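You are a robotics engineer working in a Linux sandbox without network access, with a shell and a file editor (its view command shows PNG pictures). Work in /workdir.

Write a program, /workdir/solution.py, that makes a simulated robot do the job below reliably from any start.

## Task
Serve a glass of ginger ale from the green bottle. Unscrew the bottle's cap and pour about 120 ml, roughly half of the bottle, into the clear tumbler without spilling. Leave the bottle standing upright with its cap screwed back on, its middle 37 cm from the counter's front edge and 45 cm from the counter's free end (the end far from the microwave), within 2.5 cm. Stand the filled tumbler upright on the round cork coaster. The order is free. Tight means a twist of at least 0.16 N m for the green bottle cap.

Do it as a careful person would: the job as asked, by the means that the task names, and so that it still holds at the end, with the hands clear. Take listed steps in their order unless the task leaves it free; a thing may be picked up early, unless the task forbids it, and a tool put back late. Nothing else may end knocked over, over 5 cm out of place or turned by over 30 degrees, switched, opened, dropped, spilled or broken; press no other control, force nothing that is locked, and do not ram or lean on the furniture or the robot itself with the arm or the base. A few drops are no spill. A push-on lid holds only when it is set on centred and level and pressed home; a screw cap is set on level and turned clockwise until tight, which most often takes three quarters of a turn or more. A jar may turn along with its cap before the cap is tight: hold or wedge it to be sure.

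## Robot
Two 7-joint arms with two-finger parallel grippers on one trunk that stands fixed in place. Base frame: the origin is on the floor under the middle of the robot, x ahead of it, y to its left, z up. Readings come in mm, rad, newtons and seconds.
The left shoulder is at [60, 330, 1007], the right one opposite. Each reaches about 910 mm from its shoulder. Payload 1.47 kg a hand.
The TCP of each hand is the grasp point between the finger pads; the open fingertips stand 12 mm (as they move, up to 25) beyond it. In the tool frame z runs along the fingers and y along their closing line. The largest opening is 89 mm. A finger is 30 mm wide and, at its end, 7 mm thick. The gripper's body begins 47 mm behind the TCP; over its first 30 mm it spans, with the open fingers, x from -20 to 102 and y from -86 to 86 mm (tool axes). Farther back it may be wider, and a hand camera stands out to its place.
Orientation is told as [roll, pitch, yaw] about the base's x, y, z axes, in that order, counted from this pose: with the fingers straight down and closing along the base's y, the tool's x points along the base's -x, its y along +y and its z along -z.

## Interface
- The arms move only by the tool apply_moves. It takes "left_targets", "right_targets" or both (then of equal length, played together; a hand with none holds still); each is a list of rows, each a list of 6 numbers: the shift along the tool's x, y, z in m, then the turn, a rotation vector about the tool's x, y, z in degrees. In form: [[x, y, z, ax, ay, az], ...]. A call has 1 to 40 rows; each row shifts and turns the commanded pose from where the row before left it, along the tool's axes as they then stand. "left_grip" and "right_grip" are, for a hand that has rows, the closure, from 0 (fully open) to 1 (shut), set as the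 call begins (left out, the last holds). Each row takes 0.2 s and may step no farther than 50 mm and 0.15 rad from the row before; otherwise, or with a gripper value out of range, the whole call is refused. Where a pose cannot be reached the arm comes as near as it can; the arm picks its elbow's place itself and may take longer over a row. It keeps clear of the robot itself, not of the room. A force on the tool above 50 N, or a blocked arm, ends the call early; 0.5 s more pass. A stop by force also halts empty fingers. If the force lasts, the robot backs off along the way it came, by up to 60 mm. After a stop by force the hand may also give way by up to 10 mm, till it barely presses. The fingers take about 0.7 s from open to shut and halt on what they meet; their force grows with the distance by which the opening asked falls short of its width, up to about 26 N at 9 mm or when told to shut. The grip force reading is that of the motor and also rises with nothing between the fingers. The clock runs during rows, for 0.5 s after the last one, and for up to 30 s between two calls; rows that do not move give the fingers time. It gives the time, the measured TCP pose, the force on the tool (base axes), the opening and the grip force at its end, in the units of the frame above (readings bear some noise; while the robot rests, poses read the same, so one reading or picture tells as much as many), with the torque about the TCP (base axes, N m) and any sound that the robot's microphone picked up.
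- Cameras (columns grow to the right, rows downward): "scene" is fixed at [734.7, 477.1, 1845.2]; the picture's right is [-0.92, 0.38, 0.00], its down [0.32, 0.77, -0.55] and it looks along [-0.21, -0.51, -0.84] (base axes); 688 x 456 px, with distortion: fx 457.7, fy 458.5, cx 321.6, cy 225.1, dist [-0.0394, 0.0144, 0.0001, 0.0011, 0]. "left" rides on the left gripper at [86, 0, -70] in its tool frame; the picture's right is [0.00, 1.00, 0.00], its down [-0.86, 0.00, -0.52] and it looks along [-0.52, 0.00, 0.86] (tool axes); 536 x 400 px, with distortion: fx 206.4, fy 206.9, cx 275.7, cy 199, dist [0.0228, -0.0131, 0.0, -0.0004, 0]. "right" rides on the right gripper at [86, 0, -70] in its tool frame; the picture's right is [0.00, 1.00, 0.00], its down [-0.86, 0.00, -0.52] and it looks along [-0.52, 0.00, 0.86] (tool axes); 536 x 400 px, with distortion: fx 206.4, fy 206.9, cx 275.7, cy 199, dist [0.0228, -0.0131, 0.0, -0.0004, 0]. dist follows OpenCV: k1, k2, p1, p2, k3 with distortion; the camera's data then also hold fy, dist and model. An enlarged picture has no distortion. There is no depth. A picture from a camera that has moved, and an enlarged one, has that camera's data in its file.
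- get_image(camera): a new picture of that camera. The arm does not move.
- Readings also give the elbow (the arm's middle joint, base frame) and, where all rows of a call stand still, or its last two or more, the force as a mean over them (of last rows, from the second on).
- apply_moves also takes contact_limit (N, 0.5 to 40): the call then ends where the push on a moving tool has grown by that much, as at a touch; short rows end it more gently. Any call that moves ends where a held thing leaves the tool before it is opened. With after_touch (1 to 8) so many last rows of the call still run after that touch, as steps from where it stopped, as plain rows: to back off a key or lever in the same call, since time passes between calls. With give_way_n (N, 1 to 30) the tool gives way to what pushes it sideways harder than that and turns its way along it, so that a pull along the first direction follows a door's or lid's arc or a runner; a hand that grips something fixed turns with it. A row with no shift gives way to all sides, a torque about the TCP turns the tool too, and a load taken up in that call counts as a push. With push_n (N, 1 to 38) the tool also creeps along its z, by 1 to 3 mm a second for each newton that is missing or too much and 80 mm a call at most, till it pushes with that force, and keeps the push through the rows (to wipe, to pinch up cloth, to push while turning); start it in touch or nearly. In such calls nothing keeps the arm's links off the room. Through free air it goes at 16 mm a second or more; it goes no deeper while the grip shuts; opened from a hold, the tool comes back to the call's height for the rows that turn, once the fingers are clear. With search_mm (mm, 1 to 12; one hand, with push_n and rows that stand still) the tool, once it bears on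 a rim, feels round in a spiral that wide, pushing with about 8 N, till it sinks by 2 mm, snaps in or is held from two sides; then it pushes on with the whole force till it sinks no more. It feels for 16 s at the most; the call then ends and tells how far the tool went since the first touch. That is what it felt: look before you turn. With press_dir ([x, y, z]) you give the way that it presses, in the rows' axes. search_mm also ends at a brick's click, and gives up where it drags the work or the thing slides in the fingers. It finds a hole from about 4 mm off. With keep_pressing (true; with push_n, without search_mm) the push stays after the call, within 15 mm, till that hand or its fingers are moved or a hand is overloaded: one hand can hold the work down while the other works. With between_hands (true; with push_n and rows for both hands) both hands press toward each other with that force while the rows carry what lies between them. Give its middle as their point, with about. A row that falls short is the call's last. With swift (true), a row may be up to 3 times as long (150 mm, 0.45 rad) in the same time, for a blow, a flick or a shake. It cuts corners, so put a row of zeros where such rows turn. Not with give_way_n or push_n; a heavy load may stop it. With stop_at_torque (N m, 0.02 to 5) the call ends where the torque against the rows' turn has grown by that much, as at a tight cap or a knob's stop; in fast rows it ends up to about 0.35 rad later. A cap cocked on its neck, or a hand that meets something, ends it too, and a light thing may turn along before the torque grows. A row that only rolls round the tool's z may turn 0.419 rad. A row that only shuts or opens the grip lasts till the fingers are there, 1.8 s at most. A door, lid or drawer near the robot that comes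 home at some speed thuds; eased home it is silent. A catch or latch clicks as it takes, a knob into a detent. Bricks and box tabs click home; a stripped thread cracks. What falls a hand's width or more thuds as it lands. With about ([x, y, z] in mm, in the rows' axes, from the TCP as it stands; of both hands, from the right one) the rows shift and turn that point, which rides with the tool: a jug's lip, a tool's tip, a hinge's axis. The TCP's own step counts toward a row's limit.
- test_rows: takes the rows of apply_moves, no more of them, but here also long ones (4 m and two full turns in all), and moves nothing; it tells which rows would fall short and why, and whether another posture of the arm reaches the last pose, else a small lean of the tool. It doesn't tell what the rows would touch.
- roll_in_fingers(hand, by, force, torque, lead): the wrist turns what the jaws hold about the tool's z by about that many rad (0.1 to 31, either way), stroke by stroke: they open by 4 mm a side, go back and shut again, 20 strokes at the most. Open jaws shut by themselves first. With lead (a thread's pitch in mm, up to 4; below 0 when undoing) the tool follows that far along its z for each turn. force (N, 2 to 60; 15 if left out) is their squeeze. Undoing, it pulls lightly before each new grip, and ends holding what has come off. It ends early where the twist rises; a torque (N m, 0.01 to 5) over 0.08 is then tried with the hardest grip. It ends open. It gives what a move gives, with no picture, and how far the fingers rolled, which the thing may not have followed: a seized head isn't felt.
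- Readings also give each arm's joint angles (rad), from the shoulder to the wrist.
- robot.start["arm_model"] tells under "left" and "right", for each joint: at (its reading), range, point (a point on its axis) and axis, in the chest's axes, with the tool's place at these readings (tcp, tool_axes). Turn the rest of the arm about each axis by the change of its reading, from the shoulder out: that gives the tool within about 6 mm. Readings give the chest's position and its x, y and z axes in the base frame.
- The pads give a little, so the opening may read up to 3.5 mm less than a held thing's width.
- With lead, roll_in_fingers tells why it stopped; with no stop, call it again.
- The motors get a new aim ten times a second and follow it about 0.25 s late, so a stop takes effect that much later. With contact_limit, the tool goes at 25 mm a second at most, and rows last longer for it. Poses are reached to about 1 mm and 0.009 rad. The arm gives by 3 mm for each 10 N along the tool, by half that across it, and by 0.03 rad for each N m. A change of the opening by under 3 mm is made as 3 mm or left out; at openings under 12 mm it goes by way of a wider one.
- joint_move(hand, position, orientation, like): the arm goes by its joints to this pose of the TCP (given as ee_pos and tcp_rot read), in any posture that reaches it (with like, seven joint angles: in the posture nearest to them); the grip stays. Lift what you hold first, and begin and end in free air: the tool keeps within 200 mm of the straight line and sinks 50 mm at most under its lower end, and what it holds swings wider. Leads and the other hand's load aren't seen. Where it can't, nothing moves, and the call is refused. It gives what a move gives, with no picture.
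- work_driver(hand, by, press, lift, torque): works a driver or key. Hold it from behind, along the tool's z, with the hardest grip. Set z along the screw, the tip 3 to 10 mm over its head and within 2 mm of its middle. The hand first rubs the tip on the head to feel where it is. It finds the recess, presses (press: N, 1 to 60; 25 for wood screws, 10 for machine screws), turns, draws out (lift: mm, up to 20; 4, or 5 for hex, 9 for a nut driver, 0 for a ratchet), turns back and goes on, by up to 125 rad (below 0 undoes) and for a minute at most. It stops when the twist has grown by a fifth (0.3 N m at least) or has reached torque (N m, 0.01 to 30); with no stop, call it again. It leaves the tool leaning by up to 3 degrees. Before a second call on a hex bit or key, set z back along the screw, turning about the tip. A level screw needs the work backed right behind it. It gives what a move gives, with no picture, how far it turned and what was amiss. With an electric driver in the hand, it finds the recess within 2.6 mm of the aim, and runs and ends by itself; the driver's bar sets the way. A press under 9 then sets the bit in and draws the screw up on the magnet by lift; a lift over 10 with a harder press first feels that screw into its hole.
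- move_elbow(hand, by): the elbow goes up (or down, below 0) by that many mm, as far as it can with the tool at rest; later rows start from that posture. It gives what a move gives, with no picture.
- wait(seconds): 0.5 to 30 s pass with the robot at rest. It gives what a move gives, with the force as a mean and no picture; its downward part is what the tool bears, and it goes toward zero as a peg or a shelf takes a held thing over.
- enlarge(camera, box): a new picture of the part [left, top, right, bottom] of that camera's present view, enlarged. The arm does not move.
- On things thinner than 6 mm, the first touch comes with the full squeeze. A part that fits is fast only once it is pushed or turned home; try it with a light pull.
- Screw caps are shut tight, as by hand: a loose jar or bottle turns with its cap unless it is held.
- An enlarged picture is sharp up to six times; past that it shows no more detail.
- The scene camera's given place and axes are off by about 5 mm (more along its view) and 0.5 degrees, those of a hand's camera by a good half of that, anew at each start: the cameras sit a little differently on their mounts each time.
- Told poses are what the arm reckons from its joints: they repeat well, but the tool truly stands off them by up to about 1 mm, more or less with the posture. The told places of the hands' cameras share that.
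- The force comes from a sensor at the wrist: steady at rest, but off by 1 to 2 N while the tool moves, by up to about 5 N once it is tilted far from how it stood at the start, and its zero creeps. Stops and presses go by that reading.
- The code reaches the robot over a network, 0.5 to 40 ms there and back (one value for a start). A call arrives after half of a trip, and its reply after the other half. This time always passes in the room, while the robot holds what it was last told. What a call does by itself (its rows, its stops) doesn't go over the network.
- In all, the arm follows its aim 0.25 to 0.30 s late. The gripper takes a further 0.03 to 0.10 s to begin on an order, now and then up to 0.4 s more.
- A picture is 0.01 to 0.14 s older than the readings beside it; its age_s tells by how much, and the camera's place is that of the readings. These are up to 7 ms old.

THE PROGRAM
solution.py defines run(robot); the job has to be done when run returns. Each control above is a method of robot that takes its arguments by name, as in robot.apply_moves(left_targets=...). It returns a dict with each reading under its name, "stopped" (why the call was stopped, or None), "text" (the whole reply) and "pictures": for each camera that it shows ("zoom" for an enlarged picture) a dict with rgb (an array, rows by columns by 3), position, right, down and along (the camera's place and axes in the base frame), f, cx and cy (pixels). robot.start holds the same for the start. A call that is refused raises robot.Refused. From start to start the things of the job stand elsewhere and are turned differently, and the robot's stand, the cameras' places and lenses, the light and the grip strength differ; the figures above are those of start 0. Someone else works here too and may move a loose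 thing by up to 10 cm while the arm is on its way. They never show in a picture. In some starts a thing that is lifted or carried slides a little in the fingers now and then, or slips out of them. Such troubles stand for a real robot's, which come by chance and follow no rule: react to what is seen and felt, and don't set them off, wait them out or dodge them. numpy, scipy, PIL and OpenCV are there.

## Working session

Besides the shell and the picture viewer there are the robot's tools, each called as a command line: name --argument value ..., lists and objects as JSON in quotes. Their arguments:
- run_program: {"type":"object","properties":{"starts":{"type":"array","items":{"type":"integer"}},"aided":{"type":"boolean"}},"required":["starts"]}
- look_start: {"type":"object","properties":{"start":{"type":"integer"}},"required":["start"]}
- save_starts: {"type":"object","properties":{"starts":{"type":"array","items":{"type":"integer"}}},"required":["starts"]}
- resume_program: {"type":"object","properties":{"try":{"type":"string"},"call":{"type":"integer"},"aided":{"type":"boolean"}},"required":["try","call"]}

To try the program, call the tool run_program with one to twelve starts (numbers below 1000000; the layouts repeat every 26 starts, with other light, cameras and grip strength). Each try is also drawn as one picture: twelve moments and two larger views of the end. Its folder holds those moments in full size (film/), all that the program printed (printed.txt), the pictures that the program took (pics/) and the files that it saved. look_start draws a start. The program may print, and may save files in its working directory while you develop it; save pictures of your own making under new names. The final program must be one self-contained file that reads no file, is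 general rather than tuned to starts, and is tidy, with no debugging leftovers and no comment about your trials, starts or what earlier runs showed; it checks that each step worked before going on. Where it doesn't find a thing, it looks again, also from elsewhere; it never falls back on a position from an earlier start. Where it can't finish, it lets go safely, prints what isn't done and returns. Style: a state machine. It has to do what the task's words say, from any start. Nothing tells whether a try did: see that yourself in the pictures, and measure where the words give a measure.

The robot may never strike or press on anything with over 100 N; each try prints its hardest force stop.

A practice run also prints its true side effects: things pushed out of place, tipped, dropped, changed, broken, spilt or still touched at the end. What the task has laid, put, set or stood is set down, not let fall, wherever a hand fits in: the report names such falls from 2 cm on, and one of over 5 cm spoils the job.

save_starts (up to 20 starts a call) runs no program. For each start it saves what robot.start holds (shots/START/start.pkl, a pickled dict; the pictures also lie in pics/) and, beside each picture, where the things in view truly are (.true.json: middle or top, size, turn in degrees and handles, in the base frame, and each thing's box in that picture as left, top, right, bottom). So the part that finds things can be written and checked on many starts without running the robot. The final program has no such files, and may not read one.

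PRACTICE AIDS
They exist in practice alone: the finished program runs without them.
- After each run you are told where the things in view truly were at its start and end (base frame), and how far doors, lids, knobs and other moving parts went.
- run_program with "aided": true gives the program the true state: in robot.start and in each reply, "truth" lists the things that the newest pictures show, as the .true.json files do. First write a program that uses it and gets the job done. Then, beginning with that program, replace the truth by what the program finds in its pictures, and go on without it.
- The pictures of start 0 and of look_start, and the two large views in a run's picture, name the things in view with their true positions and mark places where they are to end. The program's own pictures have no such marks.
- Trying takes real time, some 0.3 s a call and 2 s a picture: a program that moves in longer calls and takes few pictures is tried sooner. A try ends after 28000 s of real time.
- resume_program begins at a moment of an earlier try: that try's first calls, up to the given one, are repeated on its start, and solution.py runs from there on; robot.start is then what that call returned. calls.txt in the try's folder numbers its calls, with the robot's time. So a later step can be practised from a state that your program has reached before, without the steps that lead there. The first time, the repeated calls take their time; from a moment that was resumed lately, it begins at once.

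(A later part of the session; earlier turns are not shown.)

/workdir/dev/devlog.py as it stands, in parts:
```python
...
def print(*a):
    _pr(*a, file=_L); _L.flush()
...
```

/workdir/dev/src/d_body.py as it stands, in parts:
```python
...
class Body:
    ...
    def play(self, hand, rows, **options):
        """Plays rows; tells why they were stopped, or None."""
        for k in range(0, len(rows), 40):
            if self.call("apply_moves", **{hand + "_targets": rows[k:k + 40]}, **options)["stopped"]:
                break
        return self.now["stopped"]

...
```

run_program --starts '[0,2,5,13]' --aided true

```text
start 0: the program ran to its end; ended at 304 s after 116 calls; force stops 0; side effects: none; picture: runs/009_start0/film.png
truly, at the start (base frame, mm): green bottle middle [699.0, -309.0, 999.0], turned -24.0 degrees; tumbler middle [545.0, -47.0, 971.0], turned 110.0 degrees; counter top top [685.0, -30.0, 925.0], turned 0.0 degrees; coaster middle [438.0, 301.0, 928.0], turned -22.0 degrees
truly, at the end (base frame, mm): green bottle middle [705.0, -250.0, 999.0], turned -25.0 degrees; tumbler middle [439.0, 298.0, 977.0], turned 115.0 degrees; counter top top [685.0, -30.0, 925.0], turned 0.0 degrees; coaster middle [438.0, 301.0, 928.0], turned -22.0 degrees
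end t=304 real=1171 calls=116 setbacks=0 []

start 2: the program ran to its end; ended at 301 s after 140 calls; force stops 0; side effects: none; picture: runs/009_start2/film.png
truly, at the start (base frame, mm): green bottle middle [714.0, -432.0, 999.0], turned -120.0 degrees; tumbler middle [730.0, -322.0, 971.0], turned -102.0 degrees; counter top top [735.0, 120.0, 925.0], turned 0.0 degrees; coaster middle [498.0, 3.0, 928.0], turned -165.0 degrees
truly, at the end (base frame, mm): green bottle middle [754.0, -102.0, 999.0], turned -91.0 degrees; tumbler middle [498.0, 2.0, 977.0], turned -54.0 degrees; counter top top [735.0, 120.0, 925.0], turned 0.0 degrees; coaster middle [498.0, 3.0, 928.0], turned -165.0 degrees
truly, parts that move: top counter drawer slides from 0 (shut) to 400 (open) mm: 0 at the start, 0 to 0 on the way, 0 at the end
#96 recap TROUBLE the bottle does not show where it stood
end t=301 real=1296 calls=140 setbacks=1 []

start 5: the program ran to its end; ended at 295 s after 130 calls; force stops 0; side effects: none; picture: runs/009_start5/film.png
truly, at the start (base frame, mm): green bottle middle [903.0, -285.0, 999.0], turned 148.0 degrees; tumbler middle [601.0, -78.0, 971.0], turned 114.0 degrees; counter top top [685.0, -30.0, 925.0], turned 0.0 degrees; coaster middle [524.0, 177.0, 928.0], turned 1.0 degrees
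truly, at the end (base frame, mm): green bottle middle [706.0, -246.0, 999.0], turned 151.0 degrees; tumbler middle [525.0, 179.0, 977.0], turned 106.0 degrees; counter top top [685.0, -30.0, 925.0], turned 0.0 degrees; coaster middle [524.0, 177.0, 928.0], turned 1.0 degrees; green bottle cap middle [706.0, -246.0, 1070.0], turned 151.0 degrees; pill bottle cap middle [924.0, 50.0, 1044.0], turned 0.0 degrees; pill bottle middle [924.0, 50.0, 986.0], turned 0.0 degrees
end t=294 real=1146 calls=130 setbacks=0 []

start 13: the program ran to its end; ended at 498 s after 345 calls; force stops 0; side effects: none; picture: runs/009_start13/film.png
truly, at the start (base frame, mm): green bottle middle [736.0, -147.0, 999.0], turned 74.0 degrees; tumbler middle [579.0, 65.0, 971.0], turned 42.0 degrees; counter top top [735.0, 120.0, 925.0], turned 0.0 degrees; coaster middle [723.0, 191.0, 928.0], turned -92.0 degrees
truly, at the end (base frame, mm): green bottle middle [757.0, -96.0, 999.0], turned 88.0 degrees; tumbler middle [724.0, 191.0, 977.0], turned 43.0 degrees; counter top top [735.0, 120.0, 925.0], turned 0.0 degrees; coaster middle [723.0, 191.0, 928.0], turned -92.0 degrees; green bottle cap middle [757.0, -96.0, 1070.0], turned 84.0 degrees; soup can lid middle [550.0, 854.0, 1027.0], turned -10.0 degrees
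truly, parts that move: top counter drawer slides from 0 (shut) to 400 (open) mm: 0 at the start, 0 to 0 on the way, 0 at the end
#36 transfer TROUBLE the bottle does not show where it stood
#47 transfer TROUBLE the bottle does not show where it stood
#58 transfer TROUBLE the bottle does not show where it stood
#69 transfer TROUBLE the bottle does not show where it stood
#80 transfer TROUBLE the bottle does not show where it stood
#101 transfer TROUBLE the bottle does not show where it stood
#174 transfer TROUBLE the bottle does not show where it stood
#194 transfer TROUBLE the bottle does not show where it stood
#214 transfer TROUBLE the bottle does not show where it stood
#234 transfer TROUBLE the bottle does not show where it stood
#254 transfer TROUBLE the bottle does not show where it stood
#274 transfer TROUBLE the bottle does not show where it stood
#294 transfer TROUBLE the bottle does not show where it stood
#314 transfer TROUBLE the bottle does not show where it stood
#344 transfer TROUBLE the bottle does not show where it stood
end t=498 real=1881 calls=345 setbacks=15 []
```

```bash
cd /workdir/dev; cat > lg.sh <<'E'
#!/bin/bash
# compact log: lg.sh run from to
python3 - "$@" <<'P'
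import sys,re
a=int(sys.argv[2]) if len(sys.argv)>2 else 0; b=int(sys.argv[3]) if len(sys.argv)>3 else 9999; n=0
for l in open('/workdir/runs/'+sys.argv[1]+'/log.txt'):
    m=re.match(r'#(\d+)',l)
    if m: n=int(m[1])
    if not a<=n<=b: continue
    l=re.sub(r"'(left|right)_targets'",'n',l); l=re.sub(r", 'like': \[[^]]*\]","",l); l=re.sub(r" q\[[^]]*\]","",l); l=l.replace('apply_moves ','').replace("'","").replace(', ',',')
    l=re.sub(r"\{yaw: ([-\d.]+),tilt: ([\d.]+),foot_top_z: (\[.*\])\}",r"yaw \1 tilt \2 \3",l); l=re.sub(r",box: \[.*\]","",l); l=re.sub(r' +',' ',l)
    if l.startswith((' errand',' serving',' 2.',' -')) : continue
    print(l.rstrip()[:330])
P
E
chmod +x lg.sh; ./lg.sh 009_start0 3 116
```

```text
#3 t=4.5 (2s) get_image {camera: left}
#4 t=4.5 (1s) get_image {camera: right}
#5 t=7.3 (4s) {n: 11,n: 11} | l p[479.9,219.8,1190.5] w88.8 F[0.3,0.2,0.3] T[-0.01,0.04,0.0] | r p[479.2,-218.8,1189.8] w88.8 F[-0.1,0.3,-0.1] T[-0.04,-0.01,0.02] ["left joints allow a turn about the tools z of: [3.316,-2.793]","right joints allow a turn about the tools z of: [2.793,-3.316]"]
#6 t=7.3 (2s) get_image {camera: left}
#7 t=7.3 (1s) get_image {camera: right}
#8 t=9.4 (3s) {n: 6,n: 6} | l p[599.9,240.2,1179.6] w88.8 F[0.9,-0.9,0.2] T[0.1,0.11,0.09] | r p[600.2,-240.0,1181.2] w88.8 F[0.0,1.0,0.9] T[-0.12,0.09,-0.1] ["left joints allow a turn about the tools z of: [3.84,-2.793]","right joints allow a turn about the tools z of: [2.793,-3.84]"]
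#9 t=9.4 (2s) get_image {camera: left}
#10 t=9.4 (1s) get_image {camera: right}
 find bottle 9 [([698.8,-308.4,923.8],2.0)]
 find coaster 9 [([438.0,301.2,923.8],2.56)]
 find tumbler 9 [([545.0,-46.0,923.8],1.52),([470.7,280.5,923.8],0.48),([628.8,462.7,923.8],0.18)]
#11 t=9.4 (9s) enlarge {camera: left}
 find tumbler 1 [([545.2,-47.5,923.8],2.18),([567.6,-50.8,923.8],0.17),([546.2,-22.6,923.8],0.17)]
 corner [ 334. -700. 923.77] {left: array([ 1.82, 1.11,-0.66,-0. , 0. , 0. ]),right: array([ 2.33, 0.33,-1.01, 0. ,-0. ,-0.01]),scene: array([-0.63, 1.06,-1.94,-0. , 0. ,-0.01])}
===== decide
===== transfer
#12 t=31.9 (30s) joint_move {hand: left} | l p[349.5,520.0,1214.9] w88.8 F[0.1,-0.4,0.2] T[0.06,0.03,0.0]
#13 t=33.3 (4s) joint_move {hand: right} | r p[669.4,-292.7,1151.9] w88.8 F[-0.1,0.2,0.4] T[-0.02,0.01,0.0]
#14 t=33.3 (2s) enlarge {camera: right}
 find bottle 1 [([698.0,-309.4,923.8],1.38)]
#15 t=34.2 (2s) {n: 1} | r p[667.8,-293.0,1150.3] w88.8 F[-0.3,0.4,0.2] T[-0.06,-0.02,-0.01] ["right joints allow a turn about the tools z of: [2.443,-3.665]"]
#16 t=34.2 (2s) enlarge {camera: right}
 find bottle 1 [([698.2,-309.2,923.8],1.5)]
#17 t=35.6 (3s) {n: 4} | r p[697.8,-310.4,1079.3] w88.8 F[-0.2,0.3,0.9] T[-0.01,0.04,0.0] ["right joints allow a turn about the tools z of: [2.443,-3.84]"]
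#18 t=37.0 (4s) {n: 1,right_grip: 1.0} | r p[697.8,-310.0,1079.6] w30.0 F[-0.03,-0.01,0.99] T[0.02,-0.07,-0.01] ["right joints allow a turn about the tools z of: [2.443,-3.84]"]
 truth green bottle [ 698. -310. 1000.] yaw -24.0 tilt 0 [925.0,1074.0]
#19 t=37.9 (4s) {n: 1} | r p[697.9,-308.5,1104.7] w30.0 F[-0.4,0.3,-1.0] T[-0.01,0.01,0.0] ["right joints allow a turn about the tools z of: [2.967,-3.665]"]
 truth green bottle [ 698. -309. 1025.] yaw -23.0 tilt 0 [950.0,1099.0]
 truth green bottle cap [ 699. -308. 1095.] yaw -23.0 tilt 1 [1087.0,1103.0]
#20 t=37.9 (2s) get_image {camera: right}
#21 t=43.4 (21s) {n: 24} | r p[432.2,180.1,1104.2] w30.0 F[0.3,0.5,-1.8] T[-0.1,0.07,-0.02] ["right joints allow a turn about the tools z of: [2.443,-3.84]"]
 truth green bottle [ 433. 181. 1024.] yaw 29.0 tilt 0 [950.0,1099.0]
 truth green bottle cap [ 432. 181. 1095.] yaw 29.0 tilt 0 [1087.0,1102.0]
#22 t=43.4 (3s) get_image {camera: right}
#23 t=46.0 (9s) {n: 10,contact_limit: 3.5} | r p[429.2,180.0,1079.3] w30.0 F[-0.1,0.9,-1.1] T[-0.11,0.02,-0.04] STOP stopped in row 10 (right hand): the force on the tool changed by as much as was asked; the commanded pose now lies on the rows line,as far along as the tool got ["right joints allow a turn about the tools z of: [2
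 truth green bottle [ 430. 181. 1000.] yaw 29.0 tilt 0 [925.0,1074.0]
 truth green bottle cap [ 429. 181. 1070.] yaw 29.0 tilt 0 [1063.0,1078.0]
#24 t=47.2 (4s) {n: 1,right_grip: 0.0} | r p[429.0,180.1,1079.8] w88.8 F[-0.13,1.14,-0.16] T[-0.2,0.0,-0.07] ["right joints allow a turn about the tools z of: [2.269,-3.84]"]
#25 t=48.4 (4s) {n: 3} | r p[398.0,166.4,1152.0] w88.8 F[-0.2,1.0,0.3] T[-0.15,0.0,-0.05] ["right joints allow a turn about the tools z of: [2.269,-3.84]"]
#26 t=48.4 (2s) enlarge {camera: right}
 find bottle 1 [([428.8,178.2,923.0],1.02)]
===== decide
===== hold
#27 t=50.5 (8s) joint_move {hand: left} | l p[350.1,519.9,1214.8] w88.8 F[-0.1,-0.2,-0.1] T[0.02,-0.01,0.0]
#28 t=54.3 (11s) joint_move {hand: right} | r p[414.0,99.9,1149.0] w88.8 F[-1.1,1.3,1.0] T[-0.21,0.04,-0.18]
#29 t=54.3 (2s) enlarge {camera: right}
 find bottle 1 [([431.6,183.8,923.0],1.16)]
#30 t=55.8 (6s) {n: 4} | r p[415.3,105.5,991.1] w88.8 F[-1.1,1.2,1.1] T[-0.21,0.02,-0.18] ["right joints allow a turn about the tools z of: [5.585,-1.396]"]
#31 t=55.8 (3s) enlarge {camera: right}
 find bottle 1 [([431.6,180.4,923.0],1.12)]
#32 t=57.3 (5s) {n: 4} | r p[431.8,180.8,983.8] w88.8 F[-0.8,1.4,1.1] T[-0.21,0.03,-0.15] ["right joints allow a turn about the tools z of: [5.585,-1.396]"]
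#33 t=59.2 (6s) {n: 1,right_grip: 1.0} | r p[431.3,181.0,983.7] w52.4 F[-0.96,1.37,1.41] T[-0.26,0.0,-0.14] ["right joints allow a turn about the tools z of: [5.585,-1.396]"]
 truth green bottle [ 431. 181. 1000.] yaw 28.0 tilt 0 [925.0,1074.0]
===== uncap
#34 t=61.8 (7s) {n: 9,left_grip: 0.48} | l p[432.7,180.4,1132.4] w46.4 F[0.1,-0.3,0.0] T[0.05,0.01,0.0] ["left joints allow a turn about the tools z of: [4.712,-1.571]"]
#35 t=61.8 (2s) enlarge {camera: left}
neck [-6.95 7.85 0. ] 0.06664711236953735
#36 t=64.0 (5s) {n: 8} | l p[432.6,180.5,1132.1] w46.4 F[0.0,-0.2,0.2] T[0.03,0.0,0.0] ["left joints allow a turn about the tools z of: [1.571,-4.712]"]
#37 t=64.0 (1s) enlarge {camera: left}
neck [-0.44 3.34 0. ] 0.5148285652200381
#38 t=65.4 (3s) {n: 4} | l p[428.5,186.5,1087.2] w46.4 F[0.2,-0.1,0.1] T[0.02,0.02,0.0] ["left joints allow a turn about the tools z of: [1.571,-4.712]"]
#39 t=66.6 (4s) {n: 1,left_grip: 1.0} | l p[429.6,186.5,1088.0] w30.4 F[2.73,-1.03,0.31] T[0.05,-0.11,0.27] ["left joints allow a turn about the tools z of: [1.571,-4.712]"]
 truth green bottle [ 428. 182. 1000.] yaw 29.0 tilt 0 [925.0,1074.0]
 truth green bottle cap [ 428. 182. 1070.] yaw 29.0 tilt 0 [1062.0,1078.0]
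#40 t=66.6 (2s) enlarge {camera: left}
#41 t=126.8 (204s) roll_in_fingers {hand: left,by: -24.0,force: 40.0,lead: -3.0} | l p[431.2,179.7,1100.4] w30.4 F[0.0,-0.3,0.2] T[0.05,-0.01,-0.01] STOP it has come off its thread and is still held [fingers rolled: -13.806,strokes: 6,stopped: it has come off its thread and is still held]
 truth green bottle [ 431. 179. 1000.] yaw 30.0 tilt 0 [925.0,1074.0]
 truth green bottle cap [ 431. 179. 1082.] yaw 105.0 tilt 0 [1075.0,1090.0]
#42 t=127.7 (5s) {n: 2} | l p[431.6,179.5,1115.9] w30.4 F[0.2,-0.3,0.0] T[0.05,0.03,0.0] ["left joints allow a turn about the tools z of: [5.934,-0.349]"]
 truth green bottle cap [ 431. 179. 1097.] yaw 105.0 tilt 0 [1090.0,1105.0]
#43 t=128.5 (4s) {n: 1} | l p[431.2,180.1,1148.2] w30.4 F[0.1,-0.3,-0.1] T[0.05,0.02,-0.01] ["left joints allow a turn about the tools z of: [5.934,-0.349]"]
 truth green bottle cap [ 430. 180. 1130.] yaw 105.0 tilt 0 [1122.0,1138.0]
#44 t=132.1 (16s) joint_move {hand: left} | l p[349.7,520.5,1215.1] w30.4 F[0.4,-0.6,0.1] T[0.08,0.06,0.0]
 truth green bottle cap [ 350. 520. 1197.] yaw -4.0 tilt 1 [1189.0,1205.0]
===== pour
#45 t=132.1 (2s) get_image {camera: right}
#46 t=133.0 (4s) {n: 1} | r p[428.5,185.8,1009.8] w52.0 F[-0.6,1.6,-1.5] T[-0.18,0.04,-0.1] ["right joints allow a turn about the tools z of: [5.585,-1.396]"]
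 truth green bottle [ 428. 185. 1026.] yaw 29.0 tilt 0 [951.0,1101.0]
#47 t=134.9 (10s) {n: 7} | r p[447.5,8.5,1011.6] w51.6 F[-0.8,2.0,1.9] T[-0.12,0.15,-0.1] ["right joints allow a turn about the tools z of: [5.76,-1.396]"]
 truth green bottle [ 451. 15. 1001.] yaw 14.0 tilt 22 [918.0,1084.0]
#48 t=134.9 (3s) get_image {camera: right}
#49 t=134.9 (2s) enlarge {camera: right}
 find tumbler 1 [([546.5,-45.8,923.8],1.8),([568.3,-24.7,923.8],0.42),([534.9,-20.3,923.8],0.21)]
#50 t=137.1 (9s) {n: 7} | r p[458.2,5.6,1021.6] w51.6 F[-0.4,1.5,-0.6] T[-0.31,0.11,-0.13] ["right joints allow a turn about the tools z of: [5.061,-2.094]"]
 truth green bottle [ 457. 15. 1013.] yaw 12.0 tilt 40 [934.0,1091.0]
#51 t=137.1 (2s) get_image {camera: right}
#52 t=139.1 (9s) {n: 7} | r p[449.1,11.4,1011.4] w51.6 F[-2.3,2.6,3.4] T[-0.06,0.24,-0.06] ["right joints allow a turn about the tools z of: [5.76,-1.396]"]
 truth green bottle [ 452. 18. 1001.] yaw 14.0 tilt 22 [918.0,1084.0]
#53 t=141.1 (9s) {n: 7} | r p[428.6,184.9,1008.5] w51.6 F[-0.6,0.6,3.3] T[-0.18,0.06,-0.04] ["right joints allow a turn about the tools z of: [5.585,-1.396]"]
 truth green bottle [ 429. 188. 1000.] yaw 35.0 tilt 0 [925.0,1074.0]
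#54 t=142.1 (4s) {n: 9,contact_limit: 3.5} | r p[428.6,185.0,1008.5] w51.6 F[-0.3,1.8,1.5] T[-0.15,0.03,-0.1] STOP stopped in row 2 (right hand): the force on the tool changed by as much as was asked; the commanded pose now lies on the rows line,as far along as the tool got ["right joints allow a turn about the tools z of: [5.58
#55 t=143.1 (6s) {n: 1,right_grip: 0.21} | r p[428.6,185.0,1008.6] w70.0 F[-0.51,1.33,1.31] T[-0.23,0.05,-0.07] ["right joints allow a turn about the tools z of: [5.585,-1.396]"]
#56 t=144.0 (5s) {n: 1} | r p[427.8,185.8,982.9] w70.0 F[-0.5,1.2,1.3] T[-0.26,0.05,-0.07] ["right joints allow a turn about the tools z of: [5.585,-1.396]"]
#57 t=145.7 (7s) {n: 1,right_grip: 1.0} | r p[428.4,185.4,984.1] w51.6 F[-0.2,1.41,1.47] T[-0.26,0.09,-0.06] ["right joints allow a turn about the tools z of: [5.585,-1.396]"]
 truth green bottle [ 428. 188. 1000.] yaw 35.0 tilt 0 [925.0,1074.0]
#58 t=145.7 (2s) get_image {camera: right}
===== recap
#59 t=150.2 (18s) {n: 19} | l p[428.8,184.6,1133.0] w30.0 F[0.0,-0.1,0.4] T[0.01,0.0,-0.01] ["left joints allow a turn about the tools z of: [2.618,-4.538]"]
 truth green bottle cap [ 429. 184. 1115.] yaw -143.0 tilt 1 [1107.0,1123.0]
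#60 t=150.2 (2s) enlarge {camera: left}
neck [-0.86 2.96 0. ] 0.40211131423711777
#61 t=152.4 (10s) {n: 8} | l p[428.2,184.6,1133.1] w30.0 F[0.0,-0.2,0.1] T[0.03,-0.01,0.0] ["left joints allow a turn about the tools z of: [5.76,-1.396]"]
#62 t=152.4 (2s) enlarge {camera: left}
neck [0.77 3.42 0. ] 0.5597138032317162
#63 t=153.7 (5s) {n: 3} | l p[428.6,188.7,1104.5] w30.0 F[0.0,-0.1,0.1] T[0.01,-0.01,-0.01] ["left joints allow a turn about the tools z of: [5.76,-1.571]"]
 truth green bottle cap [ 428. 188. 1086.] yaw 40.0 tilt 1 [1079.0,1094.0]
#64 t=153.7 (2s) get_image {camera: right}
#65 t=171.5 (85s) {n: 2,push_n: 8.0,search_mm: 4.0} | l p[429.4,189.4,1094.3] w30.0 F[-0.92,-0.38,7.68] T[-0.04,0.4,-0.05] ["left joints allow a turn about the tools z of: [5.76,-1.571]",the left tool went since the first touch: [0.6,1.3,0.1]]
 truth green bottle cap [ 429. 189. 1076.] yaw 41.0 tilt 0 [1069.0,1084.0]
#66 t=171.5 (3s) get_image {camera: right}
#67 t=174.1 (14s) {n: 10,push_n: 5.0} | l p[429.9,189.3,1093.0] w30.0 F[-5.7,-1.5,4.2] T[0.07,0.15,0.01] ["left joints allow a turn about the tools z of: [3.142,-4.189]"]
#68 t=174.1 (2s) get_image {camera: right}
#69 t=226.7 (195s) roll_in_fingers {hand: left,by: 18.0,force: 40.0,lead: 3.0,torque: 0.3} | l p[428.2,189.3,1088.5] w45.1 F[-0.03,-0.47,0.05] T[0.05,-0.03,-0.02] STOP the twist at the wrist rose to the torque asked for [fingers rolled: 9.966,strokes: 6,stopped: the twist at the wrist rose to the torque asked for]
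 truth green bottle [ 428. 188. 1000.] yaw 33.0 tilt 0 [925.0,1074.0]
 truth green bottle cap [ 428. 188. 1070.] yaw 38.0 tilt 0 [1062.0,1078.0]
#70 t=227.4 (4s) {n: 1,left_grip: 0.48} | l p[428.2,189.3,1088.5] w45.1 F[-0.03,-0.38,0.05] T[0.05,-0.01,-0.02] ["left joints allow a turn about the tools z of: [3.316,-3.84]"]
#71 t=228.4 (4s) {n: 2} | l p[428.3,189.6,1148.6] w45.1 F[0.0,-0.3,0.0] T[0.06,0.0,-0.03] ["left joints allow a turn about the tools z of: [3.316,-3.84]"]
#72 t=228.4 (2s) get_image {camera: right}
#73 t=229.7 (4s) {n: 1,left_grip: 0.0} | l p[428.3,189.3,1148.8] w88.3 F[0.05,-0.33,0.0] T[0.04,0.02,-0.02] ["left joints allow a turn about the tools z of: [3.316,-3.84]"]
#74 t=232.3 (8s) joint_move {hand: left} | l p[350.8,519.2,1215.2] w88.3 F[-0.2,-0.3,0.1] T[0.05,-0.03,-0.01]
#75 t=233.5 (4s) {n: 1,right_grip: 0.0} | r p[428.4,185.9,983.6] w88.8 F[0.08,1.17,1.46] T[-0.24,0.05,-0.02] ["right joints allow a turn about the tools z of: [5.585,-1.396]"]
#76 t=234.8 (4s) {n: 3} | r p[412.5,107.7,989.9] w88.8 F[-0.6,1.2,1.0] T[-0.22,0.03,-0.09] ["right joints allow a turn about the tools z of: [5.585,-1.396]"]
#77 t=234.8 (2s) enlarge {camera: right}
 find bottle 1 [([429.0,186.3,923.0],1.04)]
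#78 t=236.5 (6s) {n: 4} | r p[412.5,107.8,1149.5] w88.8 F[-0.4,1.3,1.2] T[-0.25,0.04,-0.07] ["right joints allow a turn about the tools z of: [5.236,-1.745]"]
===== decide
===== transfer
#79 t=252.4 (48s) joint_move {hand: right} | r p[349.6,-520.2,1215.5] w88.8 F[0.2,0.2,0.0] T[-0.06,0.06,0.01]
#80 t=255.0 (10s) joint_move {hand: left} | l p[536.2,-19.2,1148.5] w88.3 F[-0.4,0.1,0.1] T[0.0,-0.06,0.0]
#81 t=255.0 (2s) enlarge {camera: left}
 find tumbler 1 [([544.3,-46.7,923.8],2.83),([575.5,-67.8,923.8],0.24),([533.8,-65.8,923.8],0.11)]
#82 t=257.0 (6s) {n: 2} | l p[534.2,-23.4,1072.9] w88.3 F[-0.3,0.1,-0.3] T[-0.04,-0.05,-0.01] ["left joints allow a turn about the tools z of: [2.269,-4.189]"]
#83 t=257.0 (2s) enlarge {camera: left}
 find tumbler 1 [([544.0,-46.7,923.8],2.89),([517.1,-50.7,923.8],0.17),([549.6,-64.0,923.8],0.07)]
#84 t=258.6 (5s) {n: 4} | l p[543.5,-46.1,998.7] w88.8 F[-0.6,0.0,0.1] T[0.01,-0.09,0.02] ["left joints allow a turn about the tools z of: [2.269,-4.189]"]
#85 t=260.1 (6s) {n: 1,left_grip: 1.0} | l p[543.3,-46.2,998.9] w77.5 F[-0.69,0.22,1.57] T[0.01,-0.07,0.0] ["left joints allow a turn about the tools z of: [2.269,-4.189]"]
 truth tumbler [544. -48. 971.] yaw 110.0 tilt 0 [925.0,1017.0]
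#86 t=261.1 (4s) {n: 2} | l p[544.0,-46.5,1028.5] w77.5 F[-0.4,0.2,-2.6] T[-0.03,-0.06,-0.01] ["left joints allow a turn about the tools z of: [2.269,-4.189]"]
 truth tumbler [ 545. -48. 1001.] yaw 110.0 tilt 1 [954.0,1047.0]
#87 t=261.1 (2s) get_image {camera: left}
#88 t=266.1 (20s) {n: 22} | l p[439.3,300.8,1030.0] w77.2 F[-0.3,-0.2,-2.6] T[0.02,-0.03,-0.01] ["left joints allow a turn about the tools z of: [2.967,-4.538]"]
 truth tumbler [ 440. 298. 1001.] yaw 115.0 tilt 1 [954.0,1048.0]
#89 t=266.1 (2s) enlarge {camera: left}
 find coaster 1 [([438.1,301.1,923.8],1.69)]
#90 t=267.0 (5s) {n: 1} | l p[438.5,301.2,1030.4] w77.2 F[-0.2,0.3,-2.8] T[-0.04,-0.03,-0.02] ["left joints allow a turn about the tools z of: [2.967,-4.538]"]
#91 t=269.4 (12s) {n: 10,contact_limit: 3.5} | l p[437.7,300.9,1006.0] w77.2 F[-0.5,0.0,-1.9] T[0.02,-0.03,0.0] STOP stopped in row 10 (left hand): the force on the tool changed by as much as was asked; the commanded pose now lies on the rows line,as far along as the tool got ["left joints allow a turn about the tools z of: [2.9
 truth tumbler [439. 299. 977.] yaw 115.0 tilt 0 [931.0,1023.0]
#92 t=270.4 (4s) {n: 1,left_grip: 0.0} | l p[437.8,300.9,1006.0] w88.8 F[-0.51,0.05,-0.18] T[0.03,-0.06,0.0] ["left joints allow a turn about the tools z of: [2.967,-4.538]"]
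#93 t=271.6 (5s) {n: 3} | l p[425.7,325.1,1081.4] w88.8 F[-0.2,0.1,-0.2] T[-0.03,-0.03,-0.02] ["left joints allow a turn about the tools z of: [2.967,-4.538]"]
#94 t=271.6 (2s) enlarge {camera: left}
 find tumbler 1 [([437.5,299.4,929.8],2.83),([415.9,299.6,929.8],0.26),([444.7,321.9,929.8],0.13)]
#95 t=272.9 (4s) {n: 2} | l p[426.2,325.1,1149.2] w88.8 F[-0.4,0.3,-0.3] T[-0.06,-0.07,-0.02] ["left joints allow a turn about the tools z of: [3.142,-4.538]"]
===== decide
===== transfer
#96 t=276.0 (12s) joint_move {hand: left} | l p[350.1,519.9,1215.1] w88.8 F[0.1,-0.5,0.0] T[0.07,0.01,-0.02]
#97 t=279.2 (12s) joint_move {hand: right} | r p[428.6,106.7,1148.7] w88.8 F[-0.3,0.8,1.0] T[-0.21,0.01,-0.01]
#98 t=279.2 (2s) enlarge {camera: right}
 find bottle 1 [([429.0,190.9,923.0],1.21)]
#99 t=281.5 (9s) {n: 4} | r p[429.0,111.6,991.7] w88.8 F[-0.1,1.1,0.8] T[-0.2,0.02,0.02] ["right joints allow a turn about the tools z of: [5.411,-1.396]"]
#100 t=281.5 (2s) enlarge {camera: right}
 find bottle 1 [([429.6,186.7,923.0],1.44)]
#101 t=283.1 (5s) {n: 4} | r p[428.3,187.2,984.1] w88.8 F[-0.2,0.6,0.8] T[-0.19,0.02,0.0] ["right joints allow a turn about the tools z of: [5.411,-1.396]"]
#102 t=284.8 (6s) {n: 1,right_grip: 1.0} | r p[428.6,187.0,984.3] w52.8 F[-0.1,0.85,0.88] T[-0.17,0.01,0.02] ["right joints allow a turn about the tools z of: [5.411,-1.396]"]
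#103 t=285.7 (3s) {n: 1} | r p[429.7,187.1,1010.2] w52.8 F[-0.5,1.0,-1.6] T[-0.19,0.01,-0.03] ["right joints allow a turn about the tools z of: [5.411,-1.396]"]
 truth green bottle [ 429. 188. 1025.] yaw 34.0 tilt 0 [951.0,1100.0]
 truth green bottle cap [ 429. 188. 1096.] yaw 38.0 tilt 0 [1088.0,1103.0]
#104 t=285.7 (2s) get_image {camera: right}
#105 t=290.5 (17s) {n: 20} | r p[704.4,-249.9,1012.4] w52.4 F[-0.1,1.9,-1.1] T[-0.16,0.2,-0.24] ["right joints allow a turn about the tools z of: [5.585,-1.571]"]
 truth green bottle [ 705. -249. 1027.] yaw -25.0 tilt 0 [952.0,1102.0]
 truth green bottle cap [ 705. -249. 1097.] yaw -20.0 tilt 0 [1090.0,1105.0]
#106 t=290.5 (2s) get_image {camera: right}
#107 t=293.3 (10s) {n: 10,contact_limit: 3.5} | r p[704.6,-250.2,985.3] w52.4 F[0.5,1.8,1.2] T[-0.17,0.19,-0.22] STOP stopped in row 10 (right hand): the force on the tool changed by as much as was asked; the commanded pose now lies on the rows line,as far along as the tool got ["right joints allow a turn about the tools z of: [
 truth green bottle [ 705. -250. 1000.] yaw -25.0 tilt 0 [925.0,1074.0]
 truth green bottle cap [ 705. -249. 1070.] yaw -20.0 tilt 0 [1062.0,1078.0]
#108 t=295.2 (4s) {n: 1,right_grip: 0.0} | r p[704.6,-250.3,984.0] w88.8 F[0.16,1.77,1.42] T[-0.16,0.21,-0.25] ["right joints allow a turn about the tools z of: [5.76,-1.396]"]
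#109 t=297.2 (4s) {n: 3} | r p[633.4,-286.1,991.8] w88.8 F[-0.2,1.8,1.6] T[-0.18,0.23,-0.24] ["right joints allow a turn about the tools z of: [5.585,-1.396]"]
#110 t=297.2 (2s) enlarge {camera: right}
 find bottle 1 [([708.3,-248.0,923.8],1.01)]
#111 t=299.5 (4s) {n: 4} | r p[633.4,-286.3,1147.7] w88.8 F[-0.2,1.7,1.6] T[-0.17,0.23,-0.22] ["right joints allow a turn about the tools z of: [5.236,-2.094]"]
===== decide
===== inspect
#112 t=300.3 (2s) joint_move {hand: left} | l p[350.4,519.8,1215.1] w88.8 F[0.0,-0.6,-0.3] T[0.08,0.0,-0.02]
#113 t=303.9 (8s) joint_move {hand: right} | r p[349.9,-520.6,1214.6] w88.8 F[0.6,0.0,0.1] T[-0.02,0.1,0.03]
#114 t=303.9 (3s) enlarge {camera: scene}
 find bottle 1 [([704.9,-244.7,923.8],1.33)]
#115 t=303.9 (2s) enlarge {camera: left}
 find coaster 1 [([438.1,302.0,923.8],1.85)]
#116 t=303.9 (2s) enlarge {camera: left}
 find tumbler 1 [([438.3,298.7,929.8],1.85),([414.6,275.9,929.8],0.38),([414.0,299.4,929.8],0.12)]
```

```bash
cd /workdir/dev; sed -i 's/    l=re.sub(r"'"'"'(left|right)_targets/    l=re.sub(r"\\"(left|right) joints allow[^\\"]*(\\"|$),? ?","",l); l=re.sub(r"; the commanded pose now[^[]*","",l); l=l.replace(" []","")\n&/' lg.sh; for s in 2 5 13; do echo "######## $s"; ./lg.sh 009_start$s | grep -E "=====|neck|roll_in|search|push_n|truth green bottle \[|truth tumbler|truth coaster|STOP|^#.* n: [0-9]{2}" | awk '!/===== (decide|recover)/' | cut -c1-200 | head -64; done
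```

```text
######## 2
===== survey
 truth green bottle [ 714. -432. 999.] yaw -120.0 tilt 0 [925.0,1074.0]
 truth tumbler [ 730. -322. 971.] yaw -102.0 tilt 0 [925.0,1017.0]
 truth coaster [498. 3. 928.] yaw -165.0 tilt 0 [925.0,931.0]
===== transfer
 truth tumbler [ 729. -323. 971.] yaw -102.0 tilt 0 [925.0,1017.0]
 truth tumbler [ 730. -324. 998.] yaw -102.0 tilt 0 [952.0,1044.0]
 truth tumbler [614. 121. 972.] yaw -52.0 tilt 1 [925.0,1019.0]
#23 t=39.4 (4s) {n: 11,contact_limit: 3.5} | r p[608.9,121.4,1026.7] w79.6 F[0.2,-0.1,2.4] T[0.01,0.06,-0.1] STOP stopped in row 3 (right hand): the force on the tool changed by as much as was asked["
 truth tumbler [614. 121. 971.] yaw -52.0 tilt 0 [925.0,1017.0]
===== transfer
 truth green bottle [ 715. -432. 1000.] yaw -121.0 tilt 0 [925.0,1074.0]
 truth green bottle [ 715. -433. 1025.] yaw -120.0 tilt 0 [950.0,1099.0]
 truth green bottle [ 459. 117. 1026.] yaw -93.0 tilt 0 [952.0,1101.0]
#40 t=65.1 (8s) {n: 10,contact_limit: 3.5} | r p[460.0,120.2,985.8] w52.7 F[1.1,1.6,-0.1] T[-0.05,0.01,0.06] STOP stopped in row 10 (right hand): the force on the tool changed by as much as was asked[
 truth green bottle [ 459. 116. 1000.] yaw -93.0 tilt 0 [925.0,1074.0]
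 truth green bottle [460. 116. 999.] yaw -93.0 tilt 0 [925.0,1074.0]
===== hold
 truth green bottle [462. 116. 999.] yaw -93.0 tilt 0 [925.0,1074.0]
===== uncap
neck [3.6 3.24 0. ] 0.3730577257546512
neck [-0.86 -2.96 0. ] 0.6608167986075084
 truth green bottle [ 461. 116. 1000.] yaw -93.0 tilt 0 [925.0,1074.0]
#59 t=143.2 (256s) roll_in_fingers {hand: left,by: -24.0,force: 40.0,lead: -3.0} | l p[461.8,115.8,1100.8] w30.1 F[0.0,-0.1,-0.1] T[0.0,-0.01,0.0] STOP it has come off its thread and is still held [fi
===== pour
 truth green bottle [ 462. 115. 1025.] yaw -93.0 tilt 1 [951.0,1100.0]
 truth green bottle [ 500. 127. 1027.] yaw -83.0 tilt 0 [952.0,1101.0]
 truth green bottle [ 519. 125. 1034.] yaw -85.0 tilt 35 [955.0,1114.0]
 truth green bottle [ 501. 128. 1026.] yaw -82.0 tilt 1 [951.0,1101.0]
 truth green bottle [ 461. 115. 1026.] yaw -93.0 tilt 0 [951.0,1101.0]
#72 t=158.0 (13s) {n: 10,contact_limit: 3.5} | r p[464.3,120.8,984.6] w51.7 F[0.4,1.7,-0.7] T[-0.06,0.03,-0.02] STOP stopped in row 10 (right hand): the force on the tool changed by as much as was ask
 truth green bottle [ 463. 117. 1000.] yaw -93.0 tilt 0 [925.0,1074.0]
 truth green bottle [ 462. 117. 1000.] yaw -92.0 tilt 0 [925.0,1074.0]
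===== recap
neck [-3.4 -2.44 0. ] 0.5126101793126857
neck [-1.84 -3.14 0. ] 0.6544532317381638
#83 t=187.1 (94s) {n: 2,push_n: 8.0,search_mm: 4.0} | l p[462.5,117.5,1092.1] w29.5 F[0.13,0.26,7.63] T[-0.11,0.09,0.02] [the left tool went since the first touch: [0.6,-0.4,0.0]]
#85 t=189.7 (11s) {n: 10,push_n: 5.0} | l p[462.0,118.1,1090.8] w29.5 F[0.0,-3.3,4.3] T[-0.13,-0.11,0.02]
#87 t=241.6 (205s) roll_in_fingers {hand: left,by: 18.0,force: 40.0,lead: 3.0,torque: 0.3} | l p[462.3,117.0,1087.2] w45.2 F[-0.35,0.01,0.21] T[-0.02,-0.04,0.01] STOP the twist at the wrist rose to th
 truth green bottle [462. 118. 999.] yaw -92.0 tilt 0 [925.0,1074.0]
===== transfer
 truth tumbler [ 614. 120. 1003.] yaw -52.0 tilt 0 [956.0,1049.0]
 truth tumbler [ 496. 5. 1004.] yaw -54.0 tilt 0 [958.0,1050.0]
 truth tumbler [ 498. 2. 1005.] yaw -54.0 tilt 0 [959.0,1051.0]
#113 t=270.1 (11s) {n: 10,contact_limit: 3.5} | r p[498.1,0.9,1003.5] w77.9 F[0.9,1.2,-0.2] T[-0.03,0.08,0.16] STOP stopped in row 10 (right hand): the force on the tool changed by as much as was aske
 truth tumbler [498. 2. 977.] yaw -54.0 tilt 0 [931.0,1023.0]
===== transfer
 truth green bottle [ 462. 119. 1026.] yaw -92.0 tilt 1 [951.0,1101.0]
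 truth green bottle [ 756. -101. 1025.] yaw -91.0 tilt 0 [950.0,1099.0]
#130 t=294.2 (13s) {n: 9,contact_limit: 3.5} | r p[755.2,-100.0,1079.3] w30.1 F[0.6,0.8,0.3] T[-0.13,0.08,-0.02] STOP stopped in row 9 (right hand): the force on the tool changed by as much as was ask
 truth green bottle [ 754. -102. 1000.] yaw -91.0 tilt 0 [925.0,1074.0]
===== inspect
######## 5
===== survey
 truth green bottle [ 903. -285. 999.] yaw 148.0 tilt 0 [925.0,1074.0]
 truth tumbler [601. -78. 971.] yaw 114.0 tilt 0 [925.0,1017.0]
 truth coaster [524. 177. 928.] yaw 1.0 tilt 0 [925.0,931.0]
===== transfer
 truth tumbler [ 602. -78. 1002.] yaw 113.0 tilt 0 [956.0,1048.0]
 truth tumbler [ 524. 177. 1002.] yaw 106.0 tilt 0 [956.0,1048.0]
 truth tumbler [ 525. 179. 1003.] yaw 106.0 tilt 0 [956.0,1049.0]
#25 t=46.0 (8s) {n: 10,contact_limit: 3.5} | r p[524.6,176.9,1005.2] w78.0 F[0.7,0.3,-1.7] T[-0.04,0.03,0.02] STOP stopped in row 10 (right hand): the force on the tool changed by as much as was asked
 truth tumbler [525. 179. 977.] yaw 106.0 tilt 0 [931.0,1024.0]
===== transfer
 truth green bottle [ 904. -286. 1026.] yaw 147.0 tilt 1 [951.0,1101.0]
 truth green bottle [ 431. 90. 1025.] yaw 163.0 tilt 1 [950.0,1100.0]
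#42 t=74.6 (14s) {n: 10,contact_limit: 3.5} | r p[429.2,90.6,1079.3] w29.6 F[0.2,0.8,0.6] T[-0.02,0.11,-0.06] STOP stopped in row 10 (right hand): the force on the tool changed by as much as was asked
 truth green bottle [ 431. 91. 1000.] yaw 163.0 tilt 1 [925.0,1075.0]
 truth green bottle [431. 92. 999.] yaw 163.0 tilt 0 [925.0,1074.0]
===== hold
 truth green bottle [ 432. 92. 1000.] yaw 162.0 tilt 0 [925.0,1074.0]
===== uncap
neck [1.14 2.26 0. ] 0.13753988957428845
neck [1.14 4.1 0. ] 0.5478872967263062
#62 t=162.5 (241s) roll_in_fingers {hand: left,by: -24.0,force: 40.0,lead: -3.0} | l p[432.4,91.4,1098.6] w30.0 F[-0.2,-0.3,-0.7] T[0.03,-0.02,0.0] STOP it has come off its thread and is still held [f
===== pour
 truth green bottle [ 433. 95. 1026.] yaw 162.0 tilt 0 [951.0,1101.0]
 truth green bottle [ 414. 167. 1032.] yaw 170.0 tilt 0 [957.0,1106.0]
 truth green bottle [ 431. 169. 1040.] yaw 167.0 tilt 35 [960.0,1120.0]
 truth green bottle [ 412. 167. 1032.] yaw 170.0 tilt 0 [957.0,1106.0]
 truth green bottle [ 433. 95. 1027.] yaw 163.0 tilt 0 [952.0,1101.0]
#75 t=178.2 (11s) {n: 10,contact_limit: 3.5} | r p[433.6,93.1,985.2] w51.6 F[0.6,0.5,0.0] T[-0.14,-0.01,0.03] STOP stopped in row 10 (right hand): the force on the tool changed by as much as was asked
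 truth green bottle [ 434. 95. 1000.] yaw 163.0 tilt 0 [925.0,1074.0]
 truth green bottle [433. 95. 999.] yaw 163.0 tilt 0 [925.0,1074.0]
===== recap
neck [-0.44 4.3 0. ] 0.47361371204966585
neck [0.86 2.1 0. ] 0.4340980296785182
#86 t=196.4 (30s) {n: 2,push_n: 8.0,search_mm: 4.0} | l p[433.0,95.0,1093.3] w30.0 F[-0.34,0.49,6.0] T[-0.01,-0.05,-0.02] STOP stopped in row 2 (left hand): it sank and bears again,or is held from two
#88 t=199.1 (14s) {n: 10,push_n: 5.0} | l p[433.6,94.8,1092.1] w30.0 F[-1.1,0.1,4.2] T[0.1,-0.12,0.02]
#90 t=250.5 (180s) roll_in_fingers {hand: left,by: 18.0,force: 40.0,lead: 3.0,torque: 0.3} | l p[433.1,95.3,1088.6] w45.2 F[-0.24,-0.4,-0.91] T[0.05,-0.01,-0.01] STOP the twist at the wrist rose to th
===== transfer
 truth green bottle [ 434. 95. 1000.] yaw 162.0 tilt 0 [925.0,1074.0]
 truth green bottle [ 433. 94. 1025.] yaw 162.0 tilt 0 [950.0,1099.0]
 truth green bottle [ 704. -247. 1026.] yaw 151.0 tilt 0 [951.0,1101.0]
#112 t=276.2 (11s) {n: 10,contact_limit: 3.5} | r p[705.0,-248.0,985.3] w52.0 F[1.2,0.2,-0.3] T[-0.08,0.01,0.07] STOP stopped in row 10 (right hand): the force on the tool changed by as much as was as
 truth green bottle [ 705. -246. 1000.] yaw 151.0 tilt 0 [925.0,1074.0]
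 truth green bottle [ 706. -246. 999.] yaw 151.0 tilt 0 [925.0,1074.0]
===== inspect
######## 13
===== survey
 truth green bottle [ 736. -147. 999.] yaw 74.0 tilt 0 [925.0,1074.0]
 truth tumbler [579. 65. 971.] yaw 42.0 tilt 0 [925.0,1017.0]
 truth coaster [723. 191. 928.] yaw -92.0 tilt 0 [925.0,931.0]
===== transfer
 truth tumbler [ 579. 64. 1002.] yaw 42.0 tilt 1 [955.0,1049.0]
 truth tumbler [ 722. 192. 1004.] yaw 43.0 tilt 1 [957.0,1051.0]
 truth tumbler [ 722. 191. 1002.] yaw 43.0 tilt 0 [955.0,1048.0]
#24 t=39.0 (7s) {n: 9,contact_limit: 3.5} | r p[722.8,190.2,1003.6] w78.3 F[0.1,1.1,-0.6] T[-0.07,-0.02,-0.11] STOP stopped in row 9 (right hand): the force on the tool changed by as much as was asked
 truth tumbler [724. 191. 977.] yaw 43.0 tilt 0 [931.0,1023.0]
===== transfer
===== transfer
===== transfer
===== transfer
===== transfer
===== transfer
 truth green bottle [ 737. -148. 1025.] yaw 73.0 tilt 0 [951.0,1100.0]
 truth green bottle [ 551. 214. 1028.] yaw 106.0 tilt 0 [953.0,1102.0]
#97 t=104.7 (10s) {n: 10,contact_limit: 3.5} | r p[549.0,211.0,983.9] w52.8 F[-1.3,0.6,-0.6] T[0.0,-0.06,-0.21] STOP stopped in row 10 (right hand): the force on the tool changed by as much as was ask
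 truth green bottle [ 550. 216. 1000.] yaw 106.0 tilt 0 [925.0,1074.0]
===== hold
===== uncap
neck [-8.44 -8.44 0. ] 0.0
neck [-0.34 5.6 0. ] 0.6803079160551231
 truth green bottle [ 547. 217. 1000.] yaw 107.0 tilt 0 [925.0,1074.0]
#131 t=201.5 (219s) roll_in_fingers {hand: left,by: -24.0,force: 40.0,lead: -3.0} | l p[548.3,215.8,1100.0] w30.0 F[0.4,0.2,0.0] T[-0.03,0.06,0.0] STOP it has come off its thread and is still held [fi
 truth green bottle [ 549. 216. 1000.] yaw 106.0 tilt 0 [925.0,1074.0]
===== pour
 truth green bottle [ 545. 214. 1026.] yaw 106.0 tilt 0 [951.0,1101.0]
 truth green bottle [ 611. 207. 1033.] yaw 102.0 tilt 0 [958.0,1108.0]
 truth green bottle [ 633. 204. 1041.] yaw 99.0 tilt 35 [960.0,1121.0]
 truth green bottle [ 613. 207. 1033.] yaw 102.0 tilt 0 [958.0,1108.0]
 truth green bottle [ 545. 214. 1026.] yaw 106.0 tilt 1 [951.0,1101.0]
#144 t=216.9 (7s) {n: 10,contact_limit: 3.5} | r p[544.5,211.2,983.3] w51.9 F[-1.0,0.9,-1.2] T[0.03,-0.05,-0.22] STOP stopped in row 10 (right hand): the force on the tool changed by as much as was as
 truth green bottle [ 545. 215. 1000.] yaw 106.0 tilt 1 [925.0,1074.0]
 truth green bottle [545. 216. 999.] yaw 106.0 tilt 0 [925.0,1074.0]
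===== recap
neck [-0.96 7. 0. ] 0.4753564534087976
neck [0.86 4.3 0. ] 0.5994137041270733
#155 t=245.9 (78s) {n: 2,push_n: 8.0,search_mm: 4.0} | l p[543.4,217.0,1093.2] w29.7 F[0.07,-0.98,7.88] T[0.08,0.19,-0.03] [the left tool went since the first touch: [-0.7,0.8,0.0]]
 truth green bottle [ 544. 216. 1000.] yaw 105.0 tilt 0 [925.0,1074.0]
#157 t=248.5 (13s) {n: 10,push_n: 5.0} | l p[543.8,216.4,1092.2] w29.7 F[-0.2,-1.8,4.6] T[-0.17,0.08,0.03]
#159 t=300.9 (190s) roll_in_fingers {hand: left,by: 18.0,force: 40.0,lead: 3.0,torque: 0.3} | l p[544.2,215.9,1088.8] w45.3 F[0.11,-0.1,0.12] T[0.0,0.02,0.0] STOP the twist at the wrist rose to the to
 truth green bottle [545. 216. 999.] yaw 103.0 tilt 0 [925.0,1074.0]
===== transfer
===== transfer
===== transfer
===== transfer
===== transfer
===== transfer
===== transfer
===== transfer
===== transfer
 truth green bottle [ 543. 216. 1000.] yaw 103.0 tilt 0 [925.0,1074.0]
 truth green bottle [ 544. 216. 1025.] yaw 103.0 tilt 0 [950.0,1099.0]
 truth green bottle [ 757. -96. 1026.] yaw 88.0 tilt 0 [951.0,1101.0]
#340 t=492.1 (9s) {n: 10,contact_limit: 3.5} | r p[755.4,-98.5,984.9] w51.9 F[-0.8,0.8,-0.4] T[0.0,-0.02,-0.21] STOP stopped in row 10 (right hand): the force on the tool changed by as much as was ask
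 truth green bottle [ 757. -96. 1000.] yaw 88.0 tilt 0 [925.0,1074.0]
===== give_up
```

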